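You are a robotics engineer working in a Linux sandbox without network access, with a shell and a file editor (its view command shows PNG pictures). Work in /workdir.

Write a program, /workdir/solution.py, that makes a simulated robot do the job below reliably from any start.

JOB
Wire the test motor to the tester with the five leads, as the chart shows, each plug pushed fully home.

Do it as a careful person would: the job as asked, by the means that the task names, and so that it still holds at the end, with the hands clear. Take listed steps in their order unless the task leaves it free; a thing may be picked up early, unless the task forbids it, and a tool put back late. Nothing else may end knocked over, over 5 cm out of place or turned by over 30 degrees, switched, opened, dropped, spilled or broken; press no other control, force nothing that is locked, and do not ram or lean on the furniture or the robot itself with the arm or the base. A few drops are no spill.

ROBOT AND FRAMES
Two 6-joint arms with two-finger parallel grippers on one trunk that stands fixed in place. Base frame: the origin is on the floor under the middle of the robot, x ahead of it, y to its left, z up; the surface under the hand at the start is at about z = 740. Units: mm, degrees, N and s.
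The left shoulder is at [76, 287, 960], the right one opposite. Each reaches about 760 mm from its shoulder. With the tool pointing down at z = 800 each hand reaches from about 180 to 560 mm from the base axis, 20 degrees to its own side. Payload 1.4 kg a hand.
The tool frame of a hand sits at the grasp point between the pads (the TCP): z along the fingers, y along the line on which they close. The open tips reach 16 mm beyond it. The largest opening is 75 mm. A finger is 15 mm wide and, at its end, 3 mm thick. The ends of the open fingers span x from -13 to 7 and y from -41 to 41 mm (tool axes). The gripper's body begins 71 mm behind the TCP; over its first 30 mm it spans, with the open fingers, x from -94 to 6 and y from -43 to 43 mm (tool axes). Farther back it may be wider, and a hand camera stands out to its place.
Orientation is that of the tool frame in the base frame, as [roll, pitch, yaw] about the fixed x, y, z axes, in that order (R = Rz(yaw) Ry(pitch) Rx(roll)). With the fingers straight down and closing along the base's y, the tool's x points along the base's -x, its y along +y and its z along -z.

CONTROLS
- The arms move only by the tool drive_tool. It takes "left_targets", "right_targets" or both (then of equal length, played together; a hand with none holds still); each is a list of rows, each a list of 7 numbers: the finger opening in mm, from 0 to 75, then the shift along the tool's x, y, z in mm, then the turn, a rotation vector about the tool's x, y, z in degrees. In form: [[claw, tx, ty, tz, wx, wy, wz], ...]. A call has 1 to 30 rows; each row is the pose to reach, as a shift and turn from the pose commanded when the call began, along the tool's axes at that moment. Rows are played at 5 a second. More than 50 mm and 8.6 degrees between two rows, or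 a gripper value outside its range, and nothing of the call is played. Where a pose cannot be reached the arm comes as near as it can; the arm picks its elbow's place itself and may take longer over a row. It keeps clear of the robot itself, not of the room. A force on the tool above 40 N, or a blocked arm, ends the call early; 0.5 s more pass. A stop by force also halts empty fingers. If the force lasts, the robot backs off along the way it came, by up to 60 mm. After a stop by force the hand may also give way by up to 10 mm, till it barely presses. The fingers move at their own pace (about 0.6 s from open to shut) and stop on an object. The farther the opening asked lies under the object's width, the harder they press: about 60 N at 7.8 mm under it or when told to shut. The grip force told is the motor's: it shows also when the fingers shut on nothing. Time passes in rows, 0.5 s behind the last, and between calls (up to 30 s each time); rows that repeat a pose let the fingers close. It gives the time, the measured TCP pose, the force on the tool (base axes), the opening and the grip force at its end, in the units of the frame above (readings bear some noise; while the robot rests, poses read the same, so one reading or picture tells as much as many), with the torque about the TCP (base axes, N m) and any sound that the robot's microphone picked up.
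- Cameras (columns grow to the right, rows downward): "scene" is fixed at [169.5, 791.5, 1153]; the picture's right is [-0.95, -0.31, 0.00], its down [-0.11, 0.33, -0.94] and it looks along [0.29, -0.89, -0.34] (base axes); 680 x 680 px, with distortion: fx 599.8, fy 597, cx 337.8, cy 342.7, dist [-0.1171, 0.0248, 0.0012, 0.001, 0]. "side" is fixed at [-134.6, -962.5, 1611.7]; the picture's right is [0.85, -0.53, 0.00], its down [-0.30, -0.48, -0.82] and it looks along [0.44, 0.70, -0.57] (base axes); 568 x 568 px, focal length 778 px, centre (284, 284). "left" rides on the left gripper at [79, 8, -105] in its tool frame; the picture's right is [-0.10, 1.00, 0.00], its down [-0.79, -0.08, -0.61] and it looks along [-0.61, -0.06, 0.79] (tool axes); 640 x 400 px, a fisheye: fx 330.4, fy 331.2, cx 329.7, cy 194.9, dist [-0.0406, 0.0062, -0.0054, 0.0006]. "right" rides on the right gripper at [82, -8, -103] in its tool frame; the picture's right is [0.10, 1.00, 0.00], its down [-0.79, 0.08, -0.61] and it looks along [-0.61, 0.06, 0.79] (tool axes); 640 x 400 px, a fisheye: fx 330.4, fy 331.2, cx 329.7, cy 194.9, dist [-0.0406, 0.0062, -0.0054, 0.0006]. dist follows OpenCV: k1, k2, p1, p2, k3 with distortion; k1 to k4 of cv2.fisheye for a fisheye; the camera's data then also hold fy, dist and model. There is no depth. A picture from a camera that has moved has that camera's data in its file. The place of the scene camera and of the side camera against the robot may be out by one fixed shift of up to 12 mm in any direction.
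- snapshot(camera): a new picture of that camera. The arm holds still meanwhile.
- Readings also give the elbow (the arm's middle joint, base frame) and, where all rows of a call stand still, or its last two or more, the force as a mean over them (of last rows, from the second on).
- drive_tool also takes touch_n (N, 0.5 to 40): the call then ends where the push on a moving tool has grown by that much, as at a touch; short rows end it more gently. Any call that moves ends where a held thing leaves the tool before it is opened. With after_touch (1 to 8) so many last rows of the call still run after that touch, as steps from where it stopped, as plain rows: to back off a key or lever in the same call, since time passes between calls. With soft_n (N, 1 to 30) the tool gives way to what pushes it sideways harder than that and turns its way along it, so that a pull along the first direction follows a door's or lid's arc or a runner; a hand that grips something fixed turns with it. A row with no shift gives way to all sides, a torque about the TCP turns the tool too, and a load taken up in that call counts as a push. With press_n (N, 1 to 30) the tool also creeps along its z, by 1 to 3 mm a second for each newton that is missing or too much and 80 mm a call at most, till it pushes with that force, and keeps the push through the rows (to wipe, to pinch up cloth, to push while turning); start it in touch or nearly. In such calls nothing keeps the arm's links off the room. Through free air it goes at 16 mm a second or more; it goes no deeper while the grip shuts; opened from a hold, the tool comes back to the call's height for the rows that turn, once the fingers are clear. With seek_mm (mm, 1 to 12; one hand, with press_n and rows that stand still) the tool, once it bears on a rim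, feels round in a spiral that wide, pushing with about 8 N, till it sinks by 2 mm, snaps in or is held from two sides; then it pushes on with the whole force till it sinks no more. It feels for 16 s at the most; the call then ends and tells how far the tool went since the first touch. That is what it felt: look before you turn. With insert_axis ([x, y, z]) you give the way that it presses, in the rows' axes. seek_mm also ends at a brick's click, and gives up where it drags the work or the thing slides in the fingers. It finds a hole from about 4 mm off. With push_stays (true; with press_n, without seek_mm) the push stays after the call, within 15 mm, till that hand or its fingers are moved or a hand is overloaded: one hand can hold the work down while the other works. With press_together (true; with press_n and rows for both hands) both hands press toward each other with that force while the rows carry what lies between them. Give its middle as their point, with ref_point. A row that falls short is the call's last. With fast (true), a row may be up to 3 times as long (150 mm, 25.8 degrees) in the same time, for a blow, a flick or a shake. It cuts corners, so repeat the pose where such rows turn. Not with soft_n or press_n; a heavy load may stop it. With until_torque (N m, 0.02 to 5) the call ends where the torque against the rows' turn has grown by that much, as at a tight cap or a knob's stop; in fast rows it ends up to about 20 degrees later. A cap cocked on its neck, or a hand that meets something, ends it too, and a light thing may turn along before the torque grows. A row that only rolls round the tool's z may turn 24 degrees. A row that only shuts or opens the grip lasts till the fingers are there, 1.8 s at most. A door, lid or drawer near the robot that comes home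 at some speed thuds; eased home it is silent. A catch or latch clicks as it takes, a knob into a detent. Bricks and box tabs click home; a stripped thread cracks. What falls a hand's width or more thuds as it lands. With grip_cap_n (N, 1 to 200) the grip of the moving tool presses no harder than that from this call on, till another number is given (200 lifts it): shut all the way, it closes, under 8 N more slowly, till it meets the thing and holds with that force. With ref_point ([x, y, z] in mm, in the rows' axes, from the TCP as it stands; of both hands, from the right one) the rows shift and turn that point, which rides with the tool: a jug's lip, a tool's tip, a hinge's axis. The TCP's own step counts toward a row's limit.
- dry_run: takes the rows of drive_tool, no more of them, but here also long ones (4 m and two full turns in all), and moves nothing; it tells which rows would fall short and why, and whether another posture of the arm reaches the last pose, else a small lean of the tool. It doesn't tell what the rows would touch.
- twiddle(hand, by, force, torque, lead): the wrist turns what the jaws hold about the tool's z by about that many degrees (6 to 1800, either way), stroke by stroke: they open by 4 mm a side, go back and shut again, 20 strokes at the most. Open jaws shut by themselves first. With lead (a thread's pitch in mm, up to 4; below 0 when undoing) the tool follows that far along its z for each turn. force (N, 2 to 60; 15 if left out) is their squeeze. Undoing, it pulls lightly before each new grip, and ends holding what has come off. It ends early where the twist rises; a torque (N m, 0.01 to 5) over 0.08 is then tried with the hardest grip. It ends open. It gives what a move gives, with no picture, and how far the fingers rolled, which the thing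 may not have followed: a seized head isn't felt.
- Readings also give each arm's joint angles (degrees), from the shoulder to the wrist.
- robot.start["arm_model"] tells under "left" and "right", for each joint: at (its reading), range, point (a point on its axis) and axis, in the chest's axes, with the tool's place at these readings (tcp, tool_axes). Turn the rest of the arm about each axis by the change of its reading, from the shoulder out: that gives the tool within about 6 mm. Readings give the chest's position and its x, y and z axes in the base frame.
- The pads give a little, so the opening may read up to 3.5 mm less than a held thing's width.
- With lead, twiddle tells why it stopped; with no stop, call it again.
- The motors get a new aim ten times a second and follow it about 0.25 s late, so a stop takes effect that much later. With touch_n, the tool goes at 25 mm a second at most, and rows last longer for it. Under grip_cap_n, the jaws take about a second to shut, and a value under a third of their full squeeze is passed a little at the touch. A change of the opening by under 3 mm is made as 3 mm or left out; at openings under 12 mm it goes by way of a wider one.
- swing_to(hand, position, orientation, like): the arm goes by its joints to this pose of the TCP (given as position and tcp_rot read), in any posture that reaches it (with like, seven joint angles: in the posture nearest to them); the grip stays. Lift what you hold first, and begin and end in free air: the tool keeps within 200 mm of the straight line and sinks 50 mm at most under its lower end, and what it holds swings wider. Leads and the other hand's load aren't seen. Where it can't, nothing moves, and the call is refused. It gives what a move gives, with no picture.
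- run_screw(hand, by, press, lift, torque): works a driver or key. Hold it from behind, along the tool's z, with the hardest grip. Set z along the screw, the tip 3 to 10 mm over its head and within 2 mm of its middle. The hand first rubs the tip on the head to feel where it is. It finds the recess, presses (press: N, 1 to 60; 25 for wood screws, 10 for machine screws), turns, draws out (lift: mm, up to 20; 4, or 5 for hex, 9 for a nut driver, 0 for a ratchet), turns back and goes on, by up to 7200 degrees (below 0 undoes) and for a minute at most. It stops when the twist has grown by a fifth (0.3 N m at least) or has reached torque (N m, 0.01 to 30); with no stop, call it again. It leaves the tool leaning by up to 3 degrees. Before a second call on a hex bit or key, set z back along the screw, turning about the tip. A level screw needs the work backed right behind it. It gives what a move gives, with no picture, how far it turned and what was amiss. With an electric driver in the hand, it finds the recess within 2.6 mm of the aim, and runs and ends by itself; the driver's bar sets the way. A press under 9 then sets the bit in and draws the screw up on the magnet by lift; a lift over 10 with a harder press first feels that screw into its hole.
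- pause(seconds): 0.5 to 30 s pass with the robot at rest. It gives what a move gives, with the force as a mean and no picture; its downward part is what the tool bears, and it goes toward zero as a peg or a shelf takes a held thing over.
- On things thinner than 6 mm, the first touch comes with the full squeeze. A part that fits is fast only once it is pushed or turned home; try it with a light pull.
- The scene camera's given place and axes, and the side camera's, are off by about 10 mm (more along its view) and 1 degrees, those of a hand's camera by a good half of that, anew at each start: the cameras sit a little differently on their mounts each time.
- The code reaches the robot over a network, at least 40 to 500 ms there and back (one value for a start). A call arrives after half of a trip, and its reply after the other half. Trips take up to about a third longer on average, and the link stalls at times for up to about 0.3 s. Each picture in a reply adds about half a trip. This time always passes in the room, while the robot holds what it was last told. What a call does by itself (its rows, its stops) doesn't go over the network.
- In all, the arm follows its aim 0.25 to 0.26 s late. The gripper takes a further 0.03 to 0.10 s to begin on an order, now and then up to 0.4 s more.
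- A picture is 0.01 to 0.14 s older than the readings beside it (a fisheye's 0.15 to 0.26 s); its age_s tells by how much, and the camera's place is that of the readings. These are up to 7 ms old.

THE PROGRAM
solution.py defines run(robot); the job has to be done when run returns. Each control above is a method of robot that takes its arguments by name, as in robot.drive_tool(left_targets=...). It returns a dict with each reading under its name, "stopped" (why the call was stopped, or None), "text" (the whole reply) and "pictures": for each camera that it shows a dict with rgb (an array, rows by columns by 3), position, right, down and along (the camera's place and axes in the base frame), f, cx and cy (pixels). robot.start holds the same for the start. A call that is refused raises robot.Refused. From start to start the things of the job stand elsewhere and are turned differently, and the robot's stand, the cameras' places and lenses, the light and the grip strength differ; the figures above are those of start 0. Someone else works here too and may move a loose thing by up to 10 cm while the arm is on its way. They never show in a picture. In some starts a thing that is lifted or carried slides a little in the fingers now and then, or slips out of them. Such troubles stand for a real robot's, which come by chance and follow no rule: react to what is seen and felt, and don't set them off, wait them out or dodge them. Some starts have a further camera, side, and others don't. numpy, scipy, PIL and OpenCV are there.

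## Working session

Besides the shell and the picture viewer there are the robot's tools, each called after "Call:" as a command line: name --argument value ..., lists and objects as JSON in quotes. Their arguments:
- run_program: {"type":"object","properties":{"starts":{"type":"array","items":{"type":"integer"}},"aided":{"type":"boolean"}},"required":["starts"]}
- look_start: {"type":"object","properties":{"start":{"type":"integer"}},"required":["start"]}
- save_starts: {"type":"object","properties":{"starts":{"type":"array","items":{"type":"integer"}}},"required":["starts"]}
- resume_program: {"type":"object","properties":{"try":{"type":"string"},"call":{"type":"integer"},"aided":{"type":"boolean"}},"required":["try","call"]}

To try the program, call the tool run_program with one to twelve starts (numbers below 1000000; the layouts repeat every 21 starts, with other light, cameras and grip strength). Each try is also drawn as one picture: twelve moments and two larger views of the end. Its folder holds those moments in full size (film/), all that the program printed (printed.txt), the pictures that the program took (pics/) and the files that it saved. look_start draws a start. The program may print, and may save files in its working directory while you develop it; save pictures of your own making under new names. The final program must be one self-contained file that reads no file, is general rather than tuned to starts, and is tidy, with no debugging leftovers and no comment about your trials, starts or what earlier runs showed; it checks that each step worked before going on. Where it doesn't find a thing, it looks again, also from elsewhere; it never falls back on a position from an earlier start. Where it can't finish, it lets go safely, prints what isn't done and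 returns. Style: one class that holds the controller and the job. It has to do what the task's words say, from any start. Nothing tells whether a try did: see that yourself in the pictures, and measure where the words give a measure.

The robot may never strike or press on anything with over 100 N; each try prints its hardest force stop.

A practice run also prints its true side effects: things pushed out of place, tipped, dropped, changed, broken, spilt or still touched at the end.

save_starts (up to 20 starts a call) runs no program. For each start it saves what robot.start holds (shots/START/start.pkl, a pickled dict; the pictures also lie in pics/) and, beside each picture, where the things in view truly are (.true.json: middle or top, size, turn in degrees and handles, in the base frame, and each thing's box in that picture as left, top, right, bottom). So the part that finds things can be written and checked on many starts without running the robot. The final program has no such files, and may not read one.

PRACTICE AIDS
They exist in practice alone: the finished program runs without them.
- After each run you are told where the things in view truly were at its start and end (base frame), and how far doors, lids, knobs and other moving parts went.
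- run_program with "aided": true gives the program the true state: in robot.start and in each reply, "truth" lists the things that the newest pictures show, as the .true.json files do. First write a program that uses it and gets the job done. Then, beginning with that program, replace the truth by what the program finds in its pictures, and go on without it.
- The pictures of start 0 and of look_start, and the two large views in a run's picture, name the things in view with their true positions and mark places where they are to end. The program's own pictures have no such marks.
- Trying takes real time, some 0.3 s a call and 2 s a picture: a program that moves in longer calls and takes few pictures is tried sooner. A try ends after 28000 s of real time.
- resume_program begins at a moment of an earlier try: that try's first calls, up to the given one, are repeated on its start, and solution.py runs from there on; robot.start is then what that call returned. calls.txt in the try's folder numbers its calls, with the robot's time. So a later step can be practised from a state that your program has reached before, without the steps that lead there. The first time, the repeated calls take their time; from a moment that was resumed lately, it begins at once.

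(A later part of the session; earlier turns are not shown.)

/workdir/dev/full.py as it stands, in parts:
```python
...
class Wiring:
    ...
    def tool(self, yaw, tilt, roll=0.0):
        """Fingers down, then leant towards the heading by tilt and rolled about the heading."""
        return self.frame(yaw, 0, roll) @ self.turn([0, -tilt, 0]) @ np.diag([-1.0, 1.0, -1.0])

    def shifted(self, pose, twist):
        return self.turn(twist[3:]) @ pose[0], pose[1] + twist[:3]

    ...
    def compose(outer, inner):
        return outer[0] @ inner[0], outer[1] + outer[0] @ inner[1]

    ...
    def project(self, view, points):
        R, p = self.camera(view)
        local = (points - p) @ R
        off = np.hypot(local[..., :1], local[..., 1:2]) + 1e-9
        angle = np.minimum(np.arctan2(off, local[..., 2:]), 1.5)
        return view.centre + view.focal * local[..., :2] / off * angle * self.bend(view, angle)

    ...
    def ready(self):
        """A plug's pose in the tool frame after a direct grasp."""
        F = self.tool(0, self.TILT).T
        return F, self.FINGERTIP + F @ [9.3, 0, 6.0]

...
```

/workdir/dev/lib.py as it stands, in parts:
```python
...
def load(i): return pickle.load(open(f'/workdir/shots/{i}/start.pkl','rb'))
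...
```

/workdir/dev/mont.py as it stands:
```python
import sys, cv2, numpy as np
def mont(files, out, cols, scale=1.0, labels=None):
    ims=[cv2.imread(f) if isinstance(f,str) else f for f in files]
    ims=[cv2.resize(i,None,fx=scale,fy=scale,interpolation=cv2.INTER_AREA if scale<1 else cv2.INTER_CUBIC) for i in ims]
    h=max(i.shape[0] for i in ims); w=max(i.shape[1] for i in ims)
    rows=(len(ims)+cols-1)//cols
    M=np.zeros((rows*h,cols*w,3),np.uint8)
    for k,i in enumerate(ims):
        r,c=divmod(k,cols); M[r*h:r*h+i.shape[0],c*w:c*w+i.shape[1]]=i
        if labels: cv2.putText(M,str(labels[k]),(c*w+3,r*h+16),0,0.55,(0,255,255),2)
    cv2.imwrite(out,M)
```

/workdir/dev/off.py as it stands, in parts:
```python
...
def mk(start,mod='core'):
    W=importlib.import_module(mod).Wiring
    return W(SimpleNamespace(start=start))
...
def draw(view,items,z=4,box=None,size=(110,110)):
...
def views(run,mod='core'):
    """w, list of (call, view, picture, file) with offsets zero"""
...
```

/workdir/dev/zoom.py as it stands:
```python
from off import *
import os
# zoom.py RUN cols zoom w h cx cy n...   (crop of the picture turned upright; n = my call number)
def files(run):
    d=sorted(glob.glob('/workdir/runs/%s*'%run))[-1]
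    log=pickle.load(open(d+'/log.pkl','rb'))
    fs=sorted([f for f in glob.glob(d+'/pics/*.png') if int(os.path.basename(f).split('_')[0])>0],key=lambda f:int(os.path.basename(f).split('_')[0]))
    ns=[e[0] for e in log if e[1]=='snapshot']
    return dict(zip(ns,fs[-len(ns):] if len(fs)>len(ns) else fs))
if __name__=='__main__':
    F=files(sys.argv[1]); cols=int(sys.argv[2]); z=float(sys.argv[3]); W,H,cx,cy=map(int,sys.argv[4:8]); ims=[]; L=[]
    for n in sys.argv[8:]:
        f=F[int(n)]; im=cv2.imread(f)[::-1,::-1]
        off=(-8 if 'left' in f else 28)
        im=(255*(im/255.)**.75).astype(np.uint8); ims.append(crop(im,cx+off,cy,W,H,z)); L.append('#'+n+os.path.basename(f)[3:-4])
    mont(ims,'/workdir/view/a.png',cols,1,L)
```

View /workdir/view/a.png

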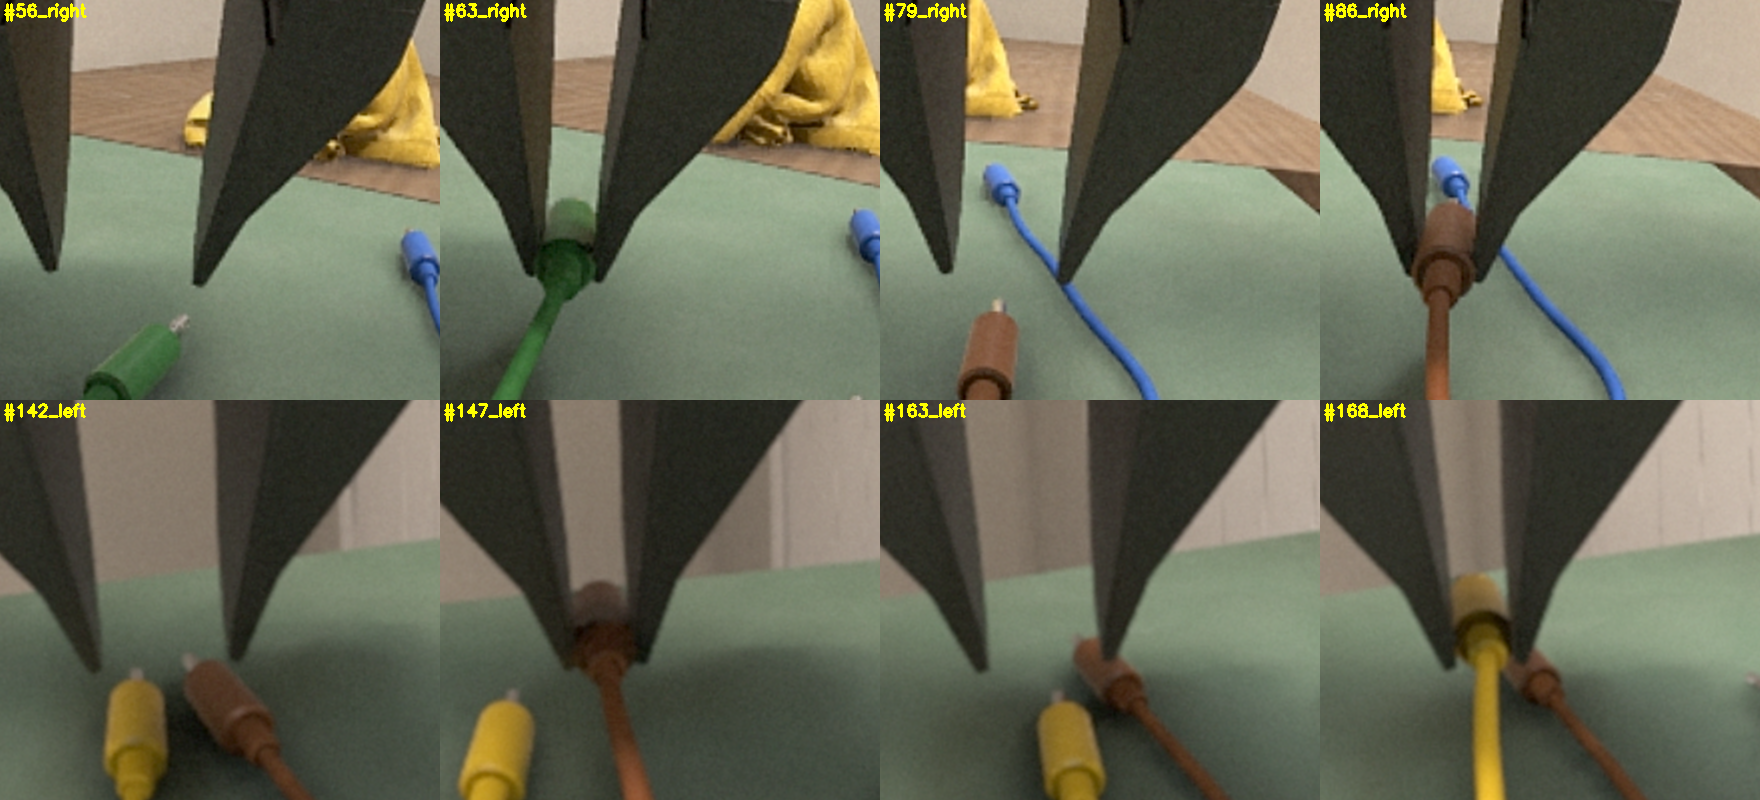

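```bash
cd /workdir/dev; cat > t14.py <<'EOF'
from off import *
import re
log=pickle.load(open('../runs/024_start0/log.pkl','rb'))
for e in log[55:66]:
    n,name,k,r=e[:4]
    T=r.get('truth'); T=T['things'] if isinstance(T,dict) else T
    print(n,name,r.get('right_position'),r.get('right_tcp_rot'),r.get('right_wrist_force'),[(t['centre'],t['tilt']) for t in (T or []) if t['name']=='green plug' and t['centre'][1]<0])
EOF
python3 t14.py; cd ../runs; for r in 024_start0 024_start14 024_start2; do echo $r; grep -E "PLAN|gap |held|down" $r/notes.txt | awk '/PLAN/{p=$3" "$4$5" "$6; d=($NF=="None")} /down/{dn=$0} / gap /{g=$0; first=1} /held/&&first{first=0; print p, "|", dn, "|", g, "|", $0}' | sed 's/  */ /g; s/#[0-9]* //2g' | cut -c1-200; done
```

```text
56 snapshot None None None [([488.0, -314.0, 746.0], 90)]
57 drive_tool [486.3, -298.8, 775.1] [175.9, 40.6, 112.6] [0.6, 0.1, 0.7] [([488.0, -314.0, 746.0], 90)]
58 drive_tool [492.1, -296.3, 779.0] [174.4, 40.4, 111.3] [-0.6, 1.2, -0.3] [([488.0, -314.0, 746.0], 90)]
59 drive_tool [487.2, -297.2, 775.4] [175.3, 40.6, 111.9] [1.0, 0.3, -0.5] [([488.0, -314.0, 746.0], 90)]
60 drive_tool [485.5, -298.7, 762.4] [176.2, 40.5, 112.8] [-3.7, 0.6, 9.0] [([488.0, -314.0, 746.0], 90)]
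61 drive_tool [486.7, -298.6, 762.3] [175.9, 40.7, 112.6] [-3.1, 1.4, 8.3] [([493.0, -316.0, 747.0], 90)]
62 drive_tool [488.8, -296.3, 787.8] [175.0, 40.1, 111.8] [-0.8, -0.2, -0.5] [([494.0, -313.0, 769.0], 89)]
63 snapshot None None None [([494.0, -313.0, 770.0], 89)]
64 drive_tool [455.2, -273.0, 813.3] [176.7, 63.6, 175.4] [-0.5, -0.6, 0.6] [([478.0, -274.0, 798.0], 113)]
65 swing_to [455.3, -273.0, 813.7] [176.6, 63.6, 175.3] [-0.1, 0.1, 0.1] [([478.0, -274.0, 798.0], 113)]
66 snapshot None None None [([478.0, -274.0, 798.0], 113)]
024_start0
green ('motor',4) right | #60 down [-3.6 -1.1 3. -0.3 0.7 0.2] | gap 11.4 [8.7 0. 3.6] [ 0. -0.4] | held 0.62 0.72 [ 9.1 0.6 -1.7] [ -0.4 -22.2]
brown ('motor',1) right | #83 down [-2. -0.1 2.5 -0.1 0.3 -0. ] | gap 11.5 [9. 0. 3.8] [ 0. -0.3] | held 0.64 0.68 [7.2 0.5 4.2] [0.1 0.2]
yellow ('motor',2) right | #113 down [ 1.5 -0.3 1.1 -0. -0.3 0. ] | gap 11.5 [8.1 0. 5.1] [ 0. -0.3] | held 0.76 0.77 [7.3 0.5 4.9] [-0.4 -0.6]
brown ('tester',0) left | #144 down [ 1.2 -1.1 2.2 -0. -0.4 -0.1] | gap 11.5 [9.2 0. 4.5] [ 0. -0.2] | held 0.53 0.65 [16.5 -0.5 -3.9] [ -0.6 -24.5]
yellow ('tester',4) left | #165 down [-1.2 1.2 -2.6 0.2 0.2 -0.1] | gap 11.5 [8.4 0. 9.1] [ 0. -0.1] | held 0.64 0.73 [20.2 -0.2 -1.6] [ 0.3 -17.4]
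brown ('tester',0) left | #188 down [-2.7 1.5 -0.7 0.7 0.5 -0.1] | gap 11.4 [7.9 0. 7.2] [ 0. -0.7] | held 0.55 0.68 [19.3 -0.7 -3.8] [ -1.1 -24.1]
green ('motor',4) right | #246 down [ 0.6 -1.3 2.2 -0.9 0.1 0.4] | gap 11.5 [7.6 0. 4.1] [ 0. -1.1] | held 0.61 0.73 [10.3 1.5 -4.3] [ -0.6 -22.4]
green ('tester',2) left | #288 down [ 1.7 0.1 1.9 -0.1 -0.6 -0. ] | gap 11.5 [8.7 0. 4.6] [ 0. -0.4] | held 0.53 0.68 [18.3 -0.7 -4.1] [ -1.5 -23.8]
yellow ('tester',4) left | #309 down [-0.8 0.2 -2.1 0. 0.1 -0. ] | gap 11.5 [8.9 0. 8.7] [ 0. -0.1] | held 0.63 0.73 [24.8 -0.3 -2.7] [ 0.5 -18.7]
green ('tester',2) left | #352 down [-1.7 1.6 1.3 -0. -0. 0.1] | gap 11.5 [8.1 0. 5.1] [ 0. -0.1] | held 0.54 0.68 [12.9 -0.5 -2.6] [ -1.3 -23.9]
blue ('motor',0) right | #373 down [ 0.7 -1. 2.1 -0.5 -0.1 0.1] | gap 11.5 [8.2 0. 4.4] [ 0. -0.6] | held 0.69 0.73 [5.9 0.6 4.5] [-0.1 -0.3]
blue ('motor',0) right | #394 down [-0.3 -0.4 2.4 -0.8 -0.1 0.2] | gap 11.4 [8.6 0. 4.3] [ 0. -0.9] | held 0.69 0.73 [5.4 0.3 4.9] [-0.8 -0.5]
red ('motor',3) right | #426 down [-0.5 -0.3 2.6 -0.3 -0.1 0.1] | gap 11.5 [8.9 0. 3.8] [ 0. -0.6] | held 0.75 0.76 [6.5 0.5 4.3] [-0.7 -0.5]
blue ('tester',1) left | #473 down [-1.7 0.3 3.1 -0.1 0.3 -0.2] | gap 11.4 [9.4 0. 3.4] [0. 0.1] | held 0.68 0.72 [ 9.2 -0.2 4.5] [-0. -0.2]
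red ('tester',3) right | #504 down [ 0.9 0.5 3.3 0.3 -0.2 -0.1] | gap 11.5 [8.4 0. 3.1] [ 0. -0.4] | held 0.74 0.74 [5.2 0.5 4.2] [ 0.3 -0.9]
green ('motor',4) right | #536 down [-0.7 -0.4 3.2 -0.7 -0.1 0.3] | gap 11.5 [8.3 0. 3. ] [ 0. -0.9] | held 0.61 0.70 [ 6. 1.1 -1.2] [ -0.5 -22.4]
green ('tester',2) left | #581 down [-1.4 1.2 -0.1 0.2 0.1 -0.1] | gap 11.5 [8.8 0. 6.4] [ 0. -0.4] | held 0.53 0.71 [19.4 -0.2 -2.4] [ -0.1 -17.6]
green ('tester',2) left | #603 down [ 1.4 -0.7 0.2 -0.2 -0.5 -0.1] | gap 11.5 [9. 0. 6.4] [ 0. -0.2] | held 0.54 0.72 [17.5 0. -2.1] [ 0.6 -17.7]
green ('motor',4) right | #640 down [-2.7 0.1 2.1 -0.4 0.5 0.1] | gap 11.4 [10. 0. 4.4] [ 0. -0.3] | held 0.59 0.71 [3.1 0.1 0.6] [ -0.9 -21.3]
brown ('tester',0) left | #678 down [ 0.8 0.4 -0.5 -0.1 -0.3 0.1] | gap 11.4 [8.3 0. 7.2] [ 0. -0.1] | held 0.53 0.68 [19.3 -0.8 -3.6] [ -1.7 -23.8]
brown ('tester',0) left | #700 down [ 0.5 0.1 -0.9 -0.1 -0.3 0. ] | gap 11.5 [8.6 0. 7.2] [ 0. -0.4] | held 0.51 0.65 [19.9 -0.6 -2.2] [ -2.1 -18.8]
yellow ('tester',4) left | #741 down [-0.1 -0.4 -2.8 0. 0.1 -0.1] | gap 11.5 [9.5 0. 9.3] [ 0. -0.1] | held 0.61 0.69 [11.5 -0.1 6. ] [-1.1 -0.6]
yellow ('tester',4) left | #798 down [ 0.6 0.3 1.9 -0.1 -0.2 0.1] | gap 11.5 [8.6 0. 4.8] [ 0. -0.3] | held 0.60 0.79 [ 9.1 -0.6 -2.6] [ -0.4 -24.2]
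yellow ('tester',4) left | #838 down [ 1.1 -1.2 2.4 -0.2 -0.4 -0.1] | gap 11.5 [9.5 0. 4. ] [ 0. -0.4] | held 0.74 0.80 [9.6 0. 4.1] [-0.7 -0.8]
yellow ('tester',4) left | #861 down [-0.3 0.1 -1.1 -0.2 -0.2 0. ] | gap 11.5 [8.9 0. 7.4] [ 0. -0.1] | held 0.35 0.61 [10.6 -1.3 8.4] [ -1.9 -15.7]
green ('tester',2) left | #899 down [ 0.8 -0.3 1. 0.5 -0.3 -0.3] | gap 11.4 [9. 0. 5.4] [ 0. -0.8] | held 0.50 0.71 [19.5 -0.5 -2.9] [ -0.7 -17.8]
green ('tester',2) left | #921 down [-0.5 0.6 0.3 0.5 0.1 -0.1] | gap 11.5 [8.6 0. 6.1] [ 0. -0.7] | held 0.50 0.69 [20.7 -0.2 -2.9] [ 0.8 -18.8]
green ('motor',4) right | #959 down [ 0. 0.7 3.1 -0.7 0.1 0.8] | gap 11.5 [9.7 0. 3.1] [ 0. -1.1] | held 0.60 0.70 [ 7. 1.6 -1.8] [ 0.5 -22. ]
green ('motor',4) right | #982 down [-2.6 -0.6 1.9 -0.6 0.4 0.2] | gap 11.2 [9.7 0. 4.4] [ 0. -0.4] | held 0.58 0.67 [13.5 0.7 -3.4] [ 0.4 -20.3]
brown ('tester',0) left | #1020 down [ 0.2 -0. -1.4 0.2 -0.2 0. ] | gap 11.5 [9.1 0. 8. ] [ 0. -0.2] | held 0.54 0.64 [22.8 -0.7 -3.6] [ -1.1 -22.5]
brown ('tester',0) left | #1041 down [-0.1 0.3 -0.6 0.1 0.1 0. ] | gap 11.5 [9.1 0. 7.1] [ 0. -0.3] | held 0.53 0.64 [22.4 -0.7 -3.4] [ -1.4 -22.8]
024_start14
green ('tester',2) right | #72 down [-0.5 0.8 4.3 0.1 0.1 -0. ] | gap 11.4 [7.3 0. 1.4] [0. 1.4] | held 0.57 0.69 [ 2.2 0.1 -1.7] [ -1.2 -18. ]
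green ('tester',2) left | #94 down [ 0.7 0.1 0.8 -0.3 -0.2 -0.2] | gap 11.4 [9.9 0. 5.1] [ 0. -0.] | held 0.45 0.70 [16.3 -1. -2.3] [ -2.2 -17.5]
brown ('motor',1) right | #133 down [ 0.7 -0.4 2.3 -0.2 -0.3 0. ] | gap 11.6 [8.7 0. 4.1] [ 0. -0.6] | held 0.68 0.71 [8.6 0.5 4.5] [-0.4 -0.6]
brown ('motor',1) right | #157 down [ 1.7 -0.5 2.2 -0.1 -0.1 0.1] | gap 11.4 [8.1 0. 4.5] [ 0. -0.1] | held 0.66 0.71 [9.9 0.4 4.4] [-0.3 -0.3]
green ('motor',4) right | #186 down [ 0.4 -1.1 6.6 -0.2 -0. -0.1] | gap 11.6 [ 7.3 0. -0. ] [ 0. -0.7] | held 0.57 0.73 [12.3 0.9 -6.1] [ -0.1 -18.9]
green ('motor',4) right | #207 down [-1.6 -1. 5.7 -0.2 0.4 0.1] | gap 11.4 [7.7 0. 1. ] [ 0. -0.6] | held 0.59 0.70 [14.1 1. -6.2] [ 0.2 -18.4]
brown ('tester',0) left | #247 down [-2.1 1.3 0.8 0.2 0.4 -0.2] | gap 11.6 [7.9 0. 5.7] [ 0. -0.5] | held 0.55 0.68 [21.3 -1.9 -1. ] [ -3.9 -15.1]
brown ('tester',0) left | #270 down [-4.5 1.8 -1.6 0.5 0.8 0.1] | gap 11.6 [7.7 0. 8.1] [ 0. -0.5] | held 0.55 0.69 [21.3 -1.9 -1.1] [ -3.6 -15.8]
yellow ('tester',4) right | #310 down [-0.8 1.2 2.2 0.3 -0.2 0. ] | gap 11.4 [6.3 0. 4. ] [ 0. -1.] | held 0.76 0.77 [6. 0.3 4.6] [ 0.1 -1.3]
yellow ('motor',2) right | #343 down [-2.1 -0.3 0. -0.4 0.2 0.2] | gap 11.4 [8.7 0. 6.4] [ 0. -0.7] | held 0.77 0.77 [10.3 0.3 5.2] [-0.3 -0.4]
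red ('motor',3) right | #376 down [-2.8 -2.1 2.7 -1.2 0.6 0.8] | gap 11.4 [8.6 0. 3.8] [ 0. -1.4] | held 0.75 0.75 [8.8 0.5 4. ] [-0.4 -2. ]
red ('tester',3) right | #407 down [-0.3 1.5 0.8 0.4 -0.1 -0. ] | gap 11.3 [7.7 0. 5.8] [ 0. -0.6] | held 0.75 0.77 [8.3 0.4 4.7] [-0.4 -0.8]
blue ('motor',0) right | #438 down [ 1.7 -1. 1.8 -0.7 -0.1 0.1] | gap 11.4 [7.9 0. 4.7] [ 0. -0.8] | held 0.72 0.72 [7.3 0.4 5. ] [-0.2 -0.7]
blue ('tester',1) left | #498 down [ 0.8 0.5 2. 0.3 0.1 -0.4] | gap 11.4 [8.4 0. 4.4] [ 0. -0.3] | held 0.69 0.75 [10.3 -0.9 4.8] [-2. -0.1]
green ('motor',4) right | #527 down [ 1. -1.3 5.8 -0.1 -0.3 -0. ] | gap 11.4 [6.9 0. 0.5] [ 0. -1.] | held 0.60 0.69 [5.2 0.3 3.3] [ 1.1 -0.4]
blue ('motor',0) right | #559 down [ 2. 0.3 3.1 0. -0.4 -0.1] | gap 11.4 [8.1 0. 2. ] [ 0. -0.9] | held 0.73 0.73 [8.8 0.3 7.4] [-0.4 -0.3]
green ('motor',4) right | #600 down [ 2.1 -1.4 3.6 -0.4 -0.5 -0.1] | gap 11.4 [6.2 0. 2.7] [ 0. -0.8] | held 0.57 0.70 [10.7 1.5 -4.3] [ 0.9 -18. ]
brown ('tester',0) left | #641 down [-0.6 0.3 3.5 -0. -0.1 0. ] | gap 11.4 [10. 0. 1.9] [0. 4.2] | held 0.46 0.55 [17.3 0.2 -0.8] [ 0.7 -18.5]
brown ('tester',0) left | #669 down [ 0.7 -1.6 2.6 -0.2 -0.4 -0.3] | gap 11.4 [8.2 0. 4.1] [ 0. -0.5] | held 0.60 0.70 [-1. -0.7 2.7] [ -1.4 -14.9]
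green ('tester',2) left | #706 down [-0.3 -0.1 -1.2 0. 0.1 0. ] | gap 11.4 [9.4 0. 7.5] [ 0. -0.2] | held 0.48 0.70 [22.9 -1.6 -0.9] [ -2.6 -13.6]
green ('tester',2) left | #728 down [ 0.7 -0.4 -0.2 -0.2 -0.1 0.1] | gap 11.4 [9. 0. 6.9] [ 0. -0.3] | held 0.46 0.69 [22.5 -2.3 -0.9] [ -4.1 -14.5]
green ('motor',4) right | #765 down [ 2.5 -0.3 2.8 -0.4 -0.6 0. ] | gap 11.6 [8.4 0. 3.7] [ 0. -0.2] | held 0.55 0.55 [8.6 0.5 3.8] [-0.7 -0.1]
green ('motor',4) right | #788 down [ 1.7 -0.7 3.1 -0.1 -0.6 0. ] | gap 11.4 [8.2 0. 3.3] [ 0. -0.4] | held 0.52 0.55 [8.2 0.6 4.1] [-1.1 -0. ]
brown ('tester',0) left | #828 down [-1.3 2.1 1.9 0.4 0.3 -0. ] | gap 11.4 [9.1 0. 4.7] [ 0. -0.2] | held 0.65 0.70 [ 7.3 -0.5 5.5] [-1.6 0.2]
green ('tester',2) right | #873 down [-0.3 -1.3 3.8 -0. 0.1 0. ] | gap 11.3 [6.3 0. 2.3] [ 0. -1.1] | held 0.56 0.71 [ 0.1 -0.2 1.4] [ -1.3 -18.6]
green ('tester',2) right | #895 down [-1.2 0.4 3.4 -0.1 0.2 0.1] | gap 11.4 [9.3 0. 3.5] [0. 0.2] | held 0.52 0.69 [4.8 0.3 0.5] [ -1.7 -16.8]
green ('motor',4) right | #933 down [ 1.4 -0.6 3.3 -0.4 -0.4 0.1] | gap 11.4 [7.7 0. 3.1] [ 0. -1.2] | held 0.58 0.58 [8.7 0.5 4.2] [-0.7 -1. ]
green ('motor',4) right | #954 down [ 0.7 -0.6 3. -0.7 -0.1 0.2] | gap 11.6 [8.2 0. 3.3] [ 0. -0.7] | held 0.57 0.58 [7. 0.8 3.9] [-2. -0.]
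green ('tester',2) right | #991 down [-1.1 -2.3 3.6 -0.5 0.5 0. ] | gap 11.4 [8.6 0. 2.6] [ 0. -0.3] | held 0.56 0.72 [2.9 0.3 0.4] [ -1.3 -17.4]
green ('tester',2) right | #1012 down [-0.9 -0.9 3.1 0.1 0.1 0.1] | gap 11.6 [9.7 0. 3.3] [ 0. -0.3] | held 0.55 0.69 [4.7 0.5 0.2] [ -0.5 -17. ]
024_start2
brown ('motor',1) right | #46 down [ 0.2 -0.2 3.8 -0.8 -0.1 0.2] | gap 11.2 [9.1 0. 2.3] [0. 0.8] | held 0.56 0.61 [10.7 1.2 2.2] [1. 0.4]
brown ('motor',1) right | #69 down [-9.2 -2.5 2.7 -1.7 1.3 -0.3] | gap 11.2 [9.5 0. 3.9] [ 0. -1.2] | held 0.54 0.54 [9. 0.9 4.8] [ 0.8 -0.6]
green ('tester',2) right | #119 down [ 0.9 0.5 3.9 0.3 -0.1 0.1] | gap 11.5 [7.4 0. 2.7] [ 0. -0.6] | held 0.61 0.71 [ 2.4 0.5 -0.9] [ 1.1 -18.5]
green ('tester',2) right | #141 down [-1.7 -1.5 4.3 -0.2 0.3 -0. ] | gap 11.5 [7.5 0. 2.5] [ 0. -0.6] | held 0.59 0.71 [4.4 0.7 0.6] [ 1.1 -17.8]
green ('motor',4) right | #191 down [ 1.2 -0.2 2.7 -0.4 -0.3 0.1] | gap 11.5 [8.5 0. 3.7] [ 0. -0.7] | held 0.66 0.74 [8.3 0.2 5. ] [ 0.9 -1. ]
green ('motor',4) right | #212 down [ 0. -1. 2.9 -1. 0.2 0.1] | gap 11.5 [8.1 0. 3.3] [ 0. -1.4] | held 0.64 0.72 [8.9 0.8 3.8] [ 0.2 -1. ]
yellow ('tester',4) right | #243 down [ 1.3 1.2 1.4 0.3 -0.3 -0.1] | gap 11.5 [7.3 0. 4.8] [ 0. -0.8] | held 0.76 0.78 [7.3 0.6 4.8] [ 0.3 -0.7]
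brown ('tester',0) right | #272 down [ 0.9 0.2 4.6 0.2 -0.1 -0.1] | gap 11.5 [7.1 0. 1.6] [ 0. -0.7] | held 0.65 0.70 [3.1 0.6 3.8] [ 0.8 -0.7]
brown ('tester',0) right | #293 down [-0.1 -1.1 4.3 -0.3 0.3 -0.1] | gap 11.5 [8.2 0. 1.9] [ 0. -0.4] | held 0.65 0.72 [4.6 0.5 4.6] [ 0.7 -0.3]
red ('tester',3) right | #360 down [-0.3 -1.2 3. -0.4 0.2 -0.1] | gap 11.5 [8.1 0. 2.8] [ 0. -0.2] | held 0.74 0.75 [5.2 0.4 4.6] [ 1.3 -0.3]
blue ('motor',0) right | #421 down [-1.3 0.1 1.2 0.1 0.2 -0.3] | gap 11.5 [9.8 0. 5.3] [0. 0.2] | held 0.68 0.77 [20.7 1.4 -2.8] [ 1.6 -17.4]
green ('tester',2) right | #514 down [ 3.4 1.1 2.1 1. -1.3 -0.1] | gap 11.5 [4.2 0. 3.3] [ 0. -2.2] | held 0.58 0.68 [3.2 0.6 0.8] [ 1.1 -17.4]
green ('tester',2) right | #571 down [ 2.4 1.2 3.1 1.5 -1.3 -0.1] | gap 11.5 [3.6 0. 3.9] [ 0. -2.4] | held 0.61 0.68 [4.4 0.9 4. ] [-0.1 -2.2]
brown ('motor',1) right | #631 down [-2.5 -1. 3.6 -0.7 0.3 0.4] | gap 11.2 [8.8 0. 2.7] [ 0. -1.] | held 0.64 0.66 [7.4 0.8 3.6] [ 0.5 -0.8]
brown ('motor',1) right | #679 down [-2.6 -0.8 3.3 -1. 0.5 0.8] | gap 11.5 [9. 0. 3.] [ 0. -0.8] | held 0.64 0.66 [8.2 0.8 4.3] [ 0.9 -0.7]
blue ('motor',0) right | #758 down [ 3.6 0.2 2.3 -1.6 -1.4 0.6] | gap 11.5 [2.8 0. 2.6] [ 0. -3.4] | held 0.58 0.72 [11.3 1.6 -1.9] [ 2.3 -20.7]
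blue ('motor',0) right | #802 down [-7. 0. 3. -1.2 1.2 1. ] | gap 11.5 [12.6 0. 3. ] [ 0. -0.5] | held 0.56 0.73 [20.1 2. 3.7] [ 3.4 -13.4]
brown ('tester',0) right | #913 down [-0.5 0.5 3.3 -0.1 0. 0. ] | gap 11.5 [6.8 0. 3.2] [ 0. -0.6] | held 0.65 0.70 [4.6 0.3 5.5] [ 1.1 -0.7]
brown ('tester',0) right | #960 down [-0.1 0.2 2.8 -0.1 0. 0.1] | gap 11.5 [8.8 0. 3.8] [ 0. -0.1] | held 0.63 0.72 [5.7 0.4 5. ] [ 1.1 -0.3]
blue ('motor',0) right | #1154 down [ 1.9 0.2 1.7 -0.8 -0.8 0.3] | gap 11.8 [7.4 0. 4.6] [ 0. -1.5] | held 0.62 0.66 [6.7 0.8 5.2] [ 0.8 -1. ]
brown ('motor',1) right | #1319 down [ 1.1 0.9 3.1 -0.8 -0.4 0.8] | gap 11.5 [9.4 0. 3.3] [ 0. -0.9] | held 0.64 0.67 [9.2 0.8 4.7] [ 0.7 -0.4]
brown ('motor',1) right | #1375 down [-1. -0.6 5.9 -1.2 -0.2 0.8] | gap 11.2 [8.5 0. 0.6] [ 0. -1.5] | held 0.54 0.64 [4.5 1. 4. ] [-0. -8.8]
```

```bash
cd /workdir/dev; cat > t14.py <<'EOF'
from off import *
from scipy.spatial.transform import Rotation as Ro
np.set_printoptions(precision=0,suppress=True)
# real slips: true plug pose in the tool frame over each carry
for run in sys.argv[1:]:
    d=sorted(glob.glob('/workdir/runs/%s*'%run))[-1]
    log=pickle.load(open(d+'/log.pkl','rb'))
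    for h in ('left','right'):
        seq=[]
        def flush():
            if len(seq)>1:
                a=np.array([s[2] for s in seq]); dv=np.abs(a-a[0]).max(0)
                if dv[3]>3 or dv[:3].max()>3.5: print(run,h,seq[0][1],'#%d-%d'%(seq[0][0],seq[-1][0]),' '.join('%d:%s'%(s[0],s[2]) for i,s in enumerate(seq) if i==0 or np.abs(s[2]-seq[i-1][2]).max()>2.5)[:260])
                return 1
            return 0
        cnt=0
        for e in log:
            n,name,k,r=e[:4]
            if name=='snapshot' or h+'_position' not in r: continue
            T=r.get('truth'); T=T['things'] if isinstance(T,dict) else T
            if not 9<r[h+'_finger_gap']<14 or not T or r[h+'_grip_force']<20:
                cnt+=flush(); seq=[]; continue
            R=Ro.from_euler('xyz',r[h+'_tcp_rot'],degrees=True).as_matrix(); p=np.array(r[h+'_position'])
            ts=[t for t in T if t['name'].endswith('plug')]
            t=min(ts,key=lambda t:np.linalg.norm(t['centre']-p-R@[0,0,14]))
            if np.linalg.norm(t['centre']-p)>60: continue
            pitch=np.degrees(np.arcsin((R@[-np.cos(np.radians(38)),0,np.sin(np.radians(38))])[2]))
            seq.append((n,t['name'],np.r_[R.T@(t['centre']-p),t['tilt']-90-pitch]))
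        print(run,h,cnt,'carries')
EOF
python3 t14.py 024_start0 024_start14 024_start2 021
```

```text
024_start0 left brown plug #145-153 145:[-12.  -4.  17.   2.] 146:[-11.  -4.  20.   2.] 148:[-2.  5. 25. -1.] 152:[-12.  -4.  19.   2.]
024_start0 left yellow plug #166-174 166:[-21.  -2.  24.   3.] 169:[-11.   8.  29.   0.] 173:[-20.  -2.  24.   4.]
024_start0 left brown plug #189-197 189:[-16.  -4.  20.   2.] 192:[-4.  5. 28. -2.] 196:[-15.  -4.  21.   2.]
024_start0 left green plug #289-297 289:[-15.  -3.  20.   2.] 292:[-4.  4. 26. -2.] 296:[-14.  -3.  20.   2.]
024_start0 left yellow plug #310-318 310:[-21.  -1.  25.   2.] 313:[-11.   8.  29.  -1.] 317:[-21.  -2.  26.   2.]
024_start0 left green plug #353-361 353:[-13.  -2.  20.   2.] 356:[-5.  7. 26. -0.] 360:[-13.  -2.  20.   2.]
024_start0 left blue plug #474-490 474:[-15.   0.  20.   4.] 477:[-3.  4. 21.  1.]
024_start0 left green plug #582-590 582:[-17.  -1.  22.   3.] 585:[-6.  5. 25. -0.] 589:[-16.  -1.  22.   3.]
024_start0 left green plug #604-612 604:[-17.  -0.  22.   2.] 605:[-15.  -0.  24.   1.] 607:[-5.  5. 26. -2.] 611:[-14.   0.  23.   1.]
024_start0 left brown plug #679-688 679:[-16.  -2.  21.   2.] 682:[-5.  6. 28. -2.] 687:[-14.  -2.  22.   2.]
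024_start0 left brown plug #701-710 701:[-17.  -3.  22.   4.] 704:[-8.  6. 28.  0.] 709:[-16.  -2.  23.   4.]
024_start0 left yellow plug #742-786 742:[-22.  -2.  26.   2.] 745:[-13.   6.  28.   0.] 756:[-9.  3. 26. -1.] 758:[-12.   6.  28.   0.] 769:[-12.   5.  27.   0.] 770:[-9.  4. 27.  0.] 779:[-6.  1. 23.  8.] 780:[-14.   7.  26.   9.] 781:[-9.  3. 24.  8.] 783:[-13.   6.  26.   9.] 784:[-14.   9.  
024_start0 left yellow plug #799-808 799:[-9.  3. 19.  1.] 802:[-2.  9. 23. -1.] 803:[-2.  6. 22. -1.] 807:[-8.  2. 20.  1.]
024_start0 left yellow plug #823-826 823:[-2. -5. 15. 74.] 824:[-3. -5. 16. 71.] 826:[-0. -4. 14. 73.]
024_start0 left yellow plug #839-848 839:[-13.   1.  20.   1.] 840:[-10.   1.  20.   1.] 842:[-5.  8. 21. -1.] 847:[-11.   0.  20.   1.]
024_start0 left yellow plug #862-871 862:[-17.   1.  22.  -0.] 865:[-7.  7. 26. -3.] 870:[-16.   0.  22.  -1.]
024_start0 left green plug #900-908 900:[-15.  -0.  22.   1.] 903:[-6.  5. 26. -2.] 907:[-15.   1.  23.   1.]
024_start0 left green plug #922-930 922:[-16.   1.  23.   1.] 925:[-6.  5. 26. -2.] 929:[-15.   1.  23.   0.]
024_start0 left brown plug #1021-1029 1021:[-19.  -2.  23.   2.] 1024:[-6.  5. 29. -3.] 1028:[-17.  -1.  23.   1.]
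024_start0 left brown plug #1042-1050 1042:[-19.  -1.  23.   2.] 1045:[-7.  5. 30. -2.] 1049:[-18.  -1.  24.   1.]
024_start0 left 26 carries
024_start0 right green plug #61-69 61:[-4. -3. 24. -3.] 62:[-1. -4. 25. -3.] 64:[ 4. -1. 27. -3.] 68:[-4. -4. 26. -3.]
024_start0 right brown plug #84-98 84:[-4. -3. 19. -0.] 87:[ 2. -9. 24. -3.]
024_start0 right yellow plug #114-130 114:[-8. -5. 23. -2.] 117:[ 2. -5. 24. -4.]
024_start0 right green plug #247-255 247:[-1. -2. 21. -3.] 250:[ 6. -1. 26. -3.] 254:[-0. -3. 23. -3.]
024_start0 right blue plug #374-382 374:[ 3.  0. 18. -2.] 377:[ 3. -9. 23. -3.] 381:[ 6.  0. 18. -3.]
024_start0 right blue plug #395-411 395:[ 4.  0. 17. -3.] 398:[  2. -11.  24.  -3.]
024_start0 right red plug #427-443 427:[-8. -5. 22. -2.] 430:[ 3. -3. 22. -3.]
024_start0 right blue plug #458-461 458:[ 7. -0. 14. 16.] 460:[ 4. -3. 17. 16.]
024_start0 right red plug #505-522 505:[20. -9. 13. -2.] 508:[  5. -14.  26.  -3.] 521:[13. -5. 22. -5.] 522:[  5. -12.  25.  -4.]
024_start0 right green plug #537-545 537:[-1. -3. 20. -3.] 540:[ 6. -1. 24. -4.] 544:[-3. -3. 21. -3.]
024_start0 right green plug #641-649 641:[-2. -2. 21. -3.] 642:[-0. -3. 24. -2.] 644:[ 4. -1. 26. -3.] 648:[-2. -4. 24. -3.]
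024_start0 right green plug #960-968 960:[ 0. -2. 20. -4.] 963:[ 7. -1. 24. -3.] 967:[-1. -3. 22. -3.]
024_start0 right green plug #983-991 983:[-1. -2. 22. -3.] 986:[ 5. -1. 26. -3.] 990:[-1. -3. 24. -2.]
024_start0 right 19 carries
024_start14 left green plug #95-103 95:[-6.  1. 17.  1.] 98:[-13.  -5.  12.   4.] 102:[-4.  2. 16.  0.]
024_start14 left brown plug #248-256 248:[-6.  2. 19. -1.] 251:[-16.  -2.  12.   3.] 255:[-5.  1. 18. -1.]
024_start14 left brown plug #271-279 271:[-6.  3. 19. -1.] 274:[-17.  -2.  12.   3.] 278:[-5.  2. 17. -1.]
024_start14 left blue plug #499-513 499:[ 1.  1. 13. -1.] 502:[-9. -5. 11.  3.]
024_start14 left brown plug #642-650 642:[ 3. -1. 14.  2.] 645:[-10.  -4.   9.   4.] 649:[ 5. -1. 15.  2.]
024_start14 left brown plug #670-678 670:[ 6. -4.  7. -2.] 673:[-4. -4.  2.  0.] 677:[ 5. -4.  8. -2.]
024_start14 left green plug #707-716 707:[-5.  1. 18. -0.] 710:[-15.  -5.  12.   3.] 715:[-6. -0. 18. -0.]
024_start14 left green plug #729-737 729:[-5.  0. 15.  3.] 732:[-14.  -6.  10.   6.] 736:[-5.  0. 16.  3.]
024_start14 left brown plug #829-859 829:[ 1. -3. 12.  2.] 832:[-7. -4.  8.  4.] 839:[-7. -4.  9.  4.] 850:[-7. -4.  8.  4.] 859:[-7. -4.  9.  3.]
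024_start14 left 13 carries
024_start14 right green plug #187-195 187:[-1.  3. 12. -0.] 190:[-2. -2.  9.  1.] 194:[ 1.  2. 12. -0.]
024_start14 right green plug #208-217 208:[-2.  2. 13. -0.] 211:[-3. -2. 10.  1.] 216:[-1.  3. 12. -0.]
024_start14 right yellow plug #344-360 344:[-11.   3.  19.  -0.] 347:[-11.  -2.  17.   1.] 360:[-10.   1.  17.  -0.]
024_start14 right red plug #408-424 408:[-7.  3. 18.  1.] 411:[-5.  3. 16.  1.]
024_start14 right blue plug #439-447 439:[-7.  4. 16. -0.] 442:[-5.  2. 14.  1.] 447:[-3. 15. 12. -7.]
024_start14 right green plug #528-543 528:[-2.  3. 11. -0.] 531:[-0. -1. 10.  1.]
024_start14 right blue plug #560-586 560:[-8.  3. 16. -1.] 563:[-8.  2. 13.  1.] 581:[-8.  1. 13.  1.] 586:[-8.  2. 13.  1.]
024_start14 right green plug #601-609 601:[-4.  2. 13.  1.] 604:[-4. -2. 11.  1.] 608:[-3.  3. 13.  1.]
024_start14 right green plug #766-774 766:[-4.  3. 16. -1.] 769:[-6.  1. 13.  2.] 773:[-4.  4. 17. -0.]
024_start14 right green plug #874-882 874:[-3.  4. 13.  1.] 880:[-1. -0. 14.  1.]
024_start14 right 30 carries
024_start2 left 4 carries
024_start2 right brown plug #92-95 92:[-6.  2.  9. 71.] 93:[-7.  2. 10. 67.] 95:[-7.  3. 11. 69.]
024_start2 right green plug #120-128 120:[-7.  5. 16.  3.] 123:[-2.  2. 14.  1.] 127:[-6.  5. 17.  2.]
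024_start2 right green plug #142-150 142:[-6.  4. 13.  3.] 145:[-2.  2. 11.  2.] 149:[-6.  5. 13.  3.]
024_start2 right green plug #192-200 192:[-6.  1. 16. -2.] 195:[-10.  -1.  12.   2.] 199:[-7.  0. 18. -2.]
024_start2 right green plug #213-229 213:[-5.  1. 16. -1.] 216:[-8. -0. 11.  2.] 227:[-7. -0. 12. -6.]
024_start2 right yellow plug #244-258 244:[-9.  5. 15.  3.] 247:[-3.  4. 13.  1.]
024_start2 right brown plug #273-281 273:[-0.  3. 12.  2.] 280:[-0.  5. 14.  2.]
024_start2 right brown plug #294-303 294:[-2.  3. 14.  3.] 297:[ 2.  2. 14.  1.] 302:[-3.  5. 15.  3.]
024_start2 right red plug #361-377 361:[-5.  4. 17.  2.] 364:[-1.  4. 13.  2.]
024_start2 right blue plug #422-430 422:[-12.   2.  19.   3.] 425:[-13.   2.  14.   4.] 429:[-12.   3.  19.   2.]
024_start2 right green plug #515-523 515:[-5.  3.  9.  1.] 518:[-0.  3. 11. -2.] 522:[-5.  3. 10.  1.]
024_start2 right green plug #572-584 572:[-5.  3.  8. -1.] 575:[ 1.  3. 11. -4.]
024_start2 right brown plug #632-645 632:[ 0.  1. 13. -2.] 635:[-4.  3. 10.  2.] 644:[-0.  0. 15. -2.]
024_start2 right brown plug #680-688 680:[-1.  1. 13. -2.] 683:[-5.  3. 11.  2.] 687:[-1.  0. 15. -2.]
024_start2 right blue plug #759-768 759:[-8.  2. 15.  3.] 762:[-10.  -0.  11.   2.] 763:[-9.  3. 11.  3.] 767:[-7.  3. 15.  1.]
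024_start2 right brown plug #914-927 914:[-4.  4. 15.  3.] 917:[ 2.  5. 13.  1.] 926:[-3.  3. 15.  3.]
024_start2 right brown plug #961-972 961:[-5.  5. 16.  3.] 964:[ 2.  4. 14.  1.] 971:[-4.  3. 15.  3.]
024_start2 right blue plug #1155-1165 1155:[-5.  2. 13. -3.] 1158:[-3. -4. 13. -1.] 1159:[-3. -1. 13. -1.] 1161:[-3. -0. 14. -6.] 1164:[-4.  3. 14. -8.] 1165:[-5.  2. 12. -4.]
024_start2 right brown plug #1320-1338 1320:[-1. -1. 17. -3.] 1323:[-8.  3. 12.  0.] 1331:[-5.  3. 11.  5.] 1332:[-8.  3. 12.  5.] 1337:[-3. -1. 17.  1.]
024_start2 right brown plug #1376-1390 1376:[  5.  -1.  11. -12.] 1379:[-2.  3.  7. -8.]
024_start2 right 29 carries
021 left green plug #75-94 75:[-14.  -4.  18.   3.] 78:[-6.  7. 23.  0.] 94:[-5.  3. 23. -0.]
021 left brown plug #173-190 173:[-16.  -4.  19.   4.] 176:[-7.  5. 24.  1.] 178:[-7.  2. 24. -0.] 190:[-6.  1. 23.  0.]
021 left yellow plug #292-311 292:[-18.  -1.  23.   2.] 295:[-15.  11.  29.  -0.] 297:[-12.   7.  28.  -1.] 311:[-12.   6.  27.   1.]
021 left blue plug #451-471 451:[-13.  -1.  21.   2.] 454:[-1.  4. 22. -1.] 469:[-0.  2. 21. -1.] 470:[ 0.  0. 19.  2.]
021 left 4 carries
021 right green plug #38-52 38:[-3. -3. 21. -3.] 41:[ 3. -1. 23. -3.] 50:[ 3. -1. 22. -4.] 51:[ 1. -0. 17.  7.] 52:[-5.  0. 19. 19.]
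021 right yellow plug #109-128 109:[-9. -6. 26. -1.] 112:[-1. -5. 25. -2.] 127:[-0. -4. 26. -3.]
021 right blue plug #144-157 144:[ 2.  0. 18. -2.] 147:[ 1. -9. 25. -3.] 156:[ 2. -8. 24. -3.]
021 right brown plug #204-224 204:[-5. -3. 12.  2.] 205:[-2. -3. 12.  3.] 207:[ 7. -6. 20.  1.] 222:[ 7. -6. 19.  7.] 223:[ 8. -4. 17. 24.] 224:[ 7. -3. 13. 54.]
021 right red plug #326-341 326:[-9. -5. 23. -1.] 329:[ 3. -3. 23. -3.] 340:[ 2. -3. 24. -3.]
021 right blue plug #356-359 356:[17.  1. 12. 18.] 358:[16. -9. 14. 16.]
021 right red plug #486-506 486:[19. -9. 12. -2.] 489:[  2. -13.  25.  -3.] 506:[  3. -12.  25.  -3.]
021 right 7 carries
```

```bash
cd /workdir/dev; cat t8.py rerun.py
```

```text
from off import *
import re
run=sys.argv[1]
w,V=views(run,'full'); d=sorted(glob.glob('/workdir/runs/%s*'%run))[-1]
ck=pickle.load(open(d+'/ck.pkl','rb')); dd,_=pickle.loads(ck[min(ck)])
for k in('offsets','mount','gain','panels','labels'): setattr(w,k,dd[k])
V={v.n:v for v in V}
for v in V.values(): v.tool=w.shifted(v.reading,v.jacobian@w.offsets[v.hand])
items=[]; colour=None
for l in open(d+'/notes.txt'):
    n=int(l.split()[0][1:]); t=l.split()[1]
    if t=='PLAN': colour=l.split()[2]
    if t in('spot','held','sight') and n in V: items.append((t,n,colour,l.strip()))
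pickle.dump((w.__dict__|{'robot':None},V,items),open('/workdir/cks/v%s.pkl'%run,'wb'))
"""Replay a run's own solution.py offline against its log; stop before call N+1 and hand back the stack's locals."""
from off import *
from zoom import files
import os, types, copy
class Halt(BaseException): pass
def rerun(run,N,src=None,hook=None):
    d=sorted(glob.glob('/workdir/runs/%s*'%run))[-1]; s=int(d.split('start')[-1].split('_')[0])
    log={e[0]:e for e in pickle.load(open(d+'/log.pkl','rb'))}; F=files(run)
    m=types.ModuleType('sol'); exec(compile(open(src or d+'/solution.py').read(),'sol','exec'),m.__dict__)
    ck=pickle.load(open(d+'/ck.pkl','rb')); n0=max(n for n in ck if n<=N)
    m.Wiring.note=lambda *a:None
    class R:
        Refused=ZeroDivisionError; n=n0
        def __getattr__(s,name):
            def call(**k):
                if s.n==N:
                    f=sys._getframe(); st=[]
                    while f: st.append((f.f_code.co_name,dict(f.f_locals))); f=f.f_back
                    e=Halt(); e.stack=st; raise e
                s.n+=1; e=log[s.n]; assert e[1]==name,(s.n,e[1],name)
                r=dict(e[3])
                if 'refused' in r: raise ZeroDivisionError
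                if name=='snapshot': r['pictures']={k['camera']:pic(F[s.n][:-4])}
                return r
            return call
    dd,extra=pickle.loads(ck[n0]); w=m.Wiring.__new__(m.Wiring); w.__dict__.update(dd); w.sightings=[]; w.robot=R()
    if hook: hook(w)
    try: w.wire(**extra)
    except Halt as e: return w,e.stack,d
def checkpoint(run,N):
    w,stack,d=rerun(run,N)
    extra={}
    for name,l in stack:
        for k in ('task','offset','hand','colour','key','held'):
            if k in l and k not in extra: extra[k]=l[k]
    dd={k:v for k,v in w.__dict__.items() if k not in('robot','sightings') and not callable(v)}
    dd['state']={k:v for k,v in dd['state'].items() if k!='pictures'}
    os.makedirs('/workdir/cks',exist_ok=True); pickle.dump((dd,extra),open('/workdir/cks/%s_%d.pkl'%(run,N),'wb'))
    return w,extra
if __name__=='__main__':
    for n in sys.argv[2:]:
        w,extra=checkpoint(sys.argv[1],int(n)); print(n,list(extra),w.tip(extra['task']) if 'task' in extra else '')
```

```bash
cd /workdir/dev; cat > t15.py <<'EOF'
# dataset of held-plug views -> cks/held.pkl : (run, n, colour, kind, view, mount, true relative pitch)
from off import *
from scipy.spatial.transform import Rotation as Ro
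import os
out=[]
for run in sys.argv[1:]:
    w,V=views(run,'full'); d=sorted(glob.glob('/workdir/runs/%s*'%run))[-1]
    ck=pickle.load(open(d+'/ck.pkl','rb')); dd,_=pickle.loads(ck[min(ck)])
    for k in('offsets','mount','gain','panels','labels'): setattr(w,k,dd[k])
    V={v.n:v for v in V}
    colour=None; seen=set(); cnt=0
    for l in open(d+'/notes.txt'):
        n=int(l.split()[0][1:]); t=l.split()[1]
        if t=='PLAN': colour=l.split()[2]; cnt=0
        if t in('held','sight') and n in V and n not in seen and V[n].gap>9:
            seen.add(n); v=V[n]; cnt+=1
            if cnt>3: continue
            v.tool=w.shifted(v.reading,v.jacobian@w.offsets[v.hand])
            T=v.truth['things'] if isinstance(v.truth,dict) else v.truth
            ts=[x for x in T if x['name']==colour+' plug']
            if not ts: continue
            x=min(ts,key=lambda x:np.linalg.norm(x['centre']-v.tool[1]))
            rel=x['tilt']-90-np.degrees(np.arcsin((v.tool[0]@w.ready()[0])[2,0]))
            v.state=None; v.truth=None; v.rgb=v.rgb.astype(np.float16); v.grey=None
            out.append((run,n,colour,cnt,v,w.mount[v.hand],rel))
pickle.dump(out,open('/workdir/cks/held.pkl','wb')); print(len(out))
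EOF
python3 t15.py 024_start0 024_start14 024_start2 021; cat > t16.py <<'EOF'
from off import *
D=pickle.load(open('/workdir/cks/held.pkl','rb'))
w=mk(load(0),'full')
def prep(e):
    run,n,colour,cnt,v,mount,rel=e
    v=SimpleNamespace(**vars(v)); v.rgb=v.rgb.astype(np.float32); v.grey=np.log(v.rgb.mean(2)+12); w.mount[v.hand]=mount; return v
if __name__=='__main__':
    ims=[];L=[]; seen={}
    for e in D:
        k=(e[0],e[2],e[4].hand,min(e[3],3))
        if k in seen or e[2] not in sys.argv[1:] or e[0]=='021': continue
        seen[k]=1; v=prep(e); c=w.project(v,w.compose(v.tool,w.ready())[1])
        ims.append(draw(v,[],3,c,(56,84))); L.append('%s#%d %.0f'%(e[0][9:],e[1],e[6]))
    mont(ims,'/workdir/view/a.png',11,1,L)
EOF
python3 t16.py green brown yellow
```

```text
223
```

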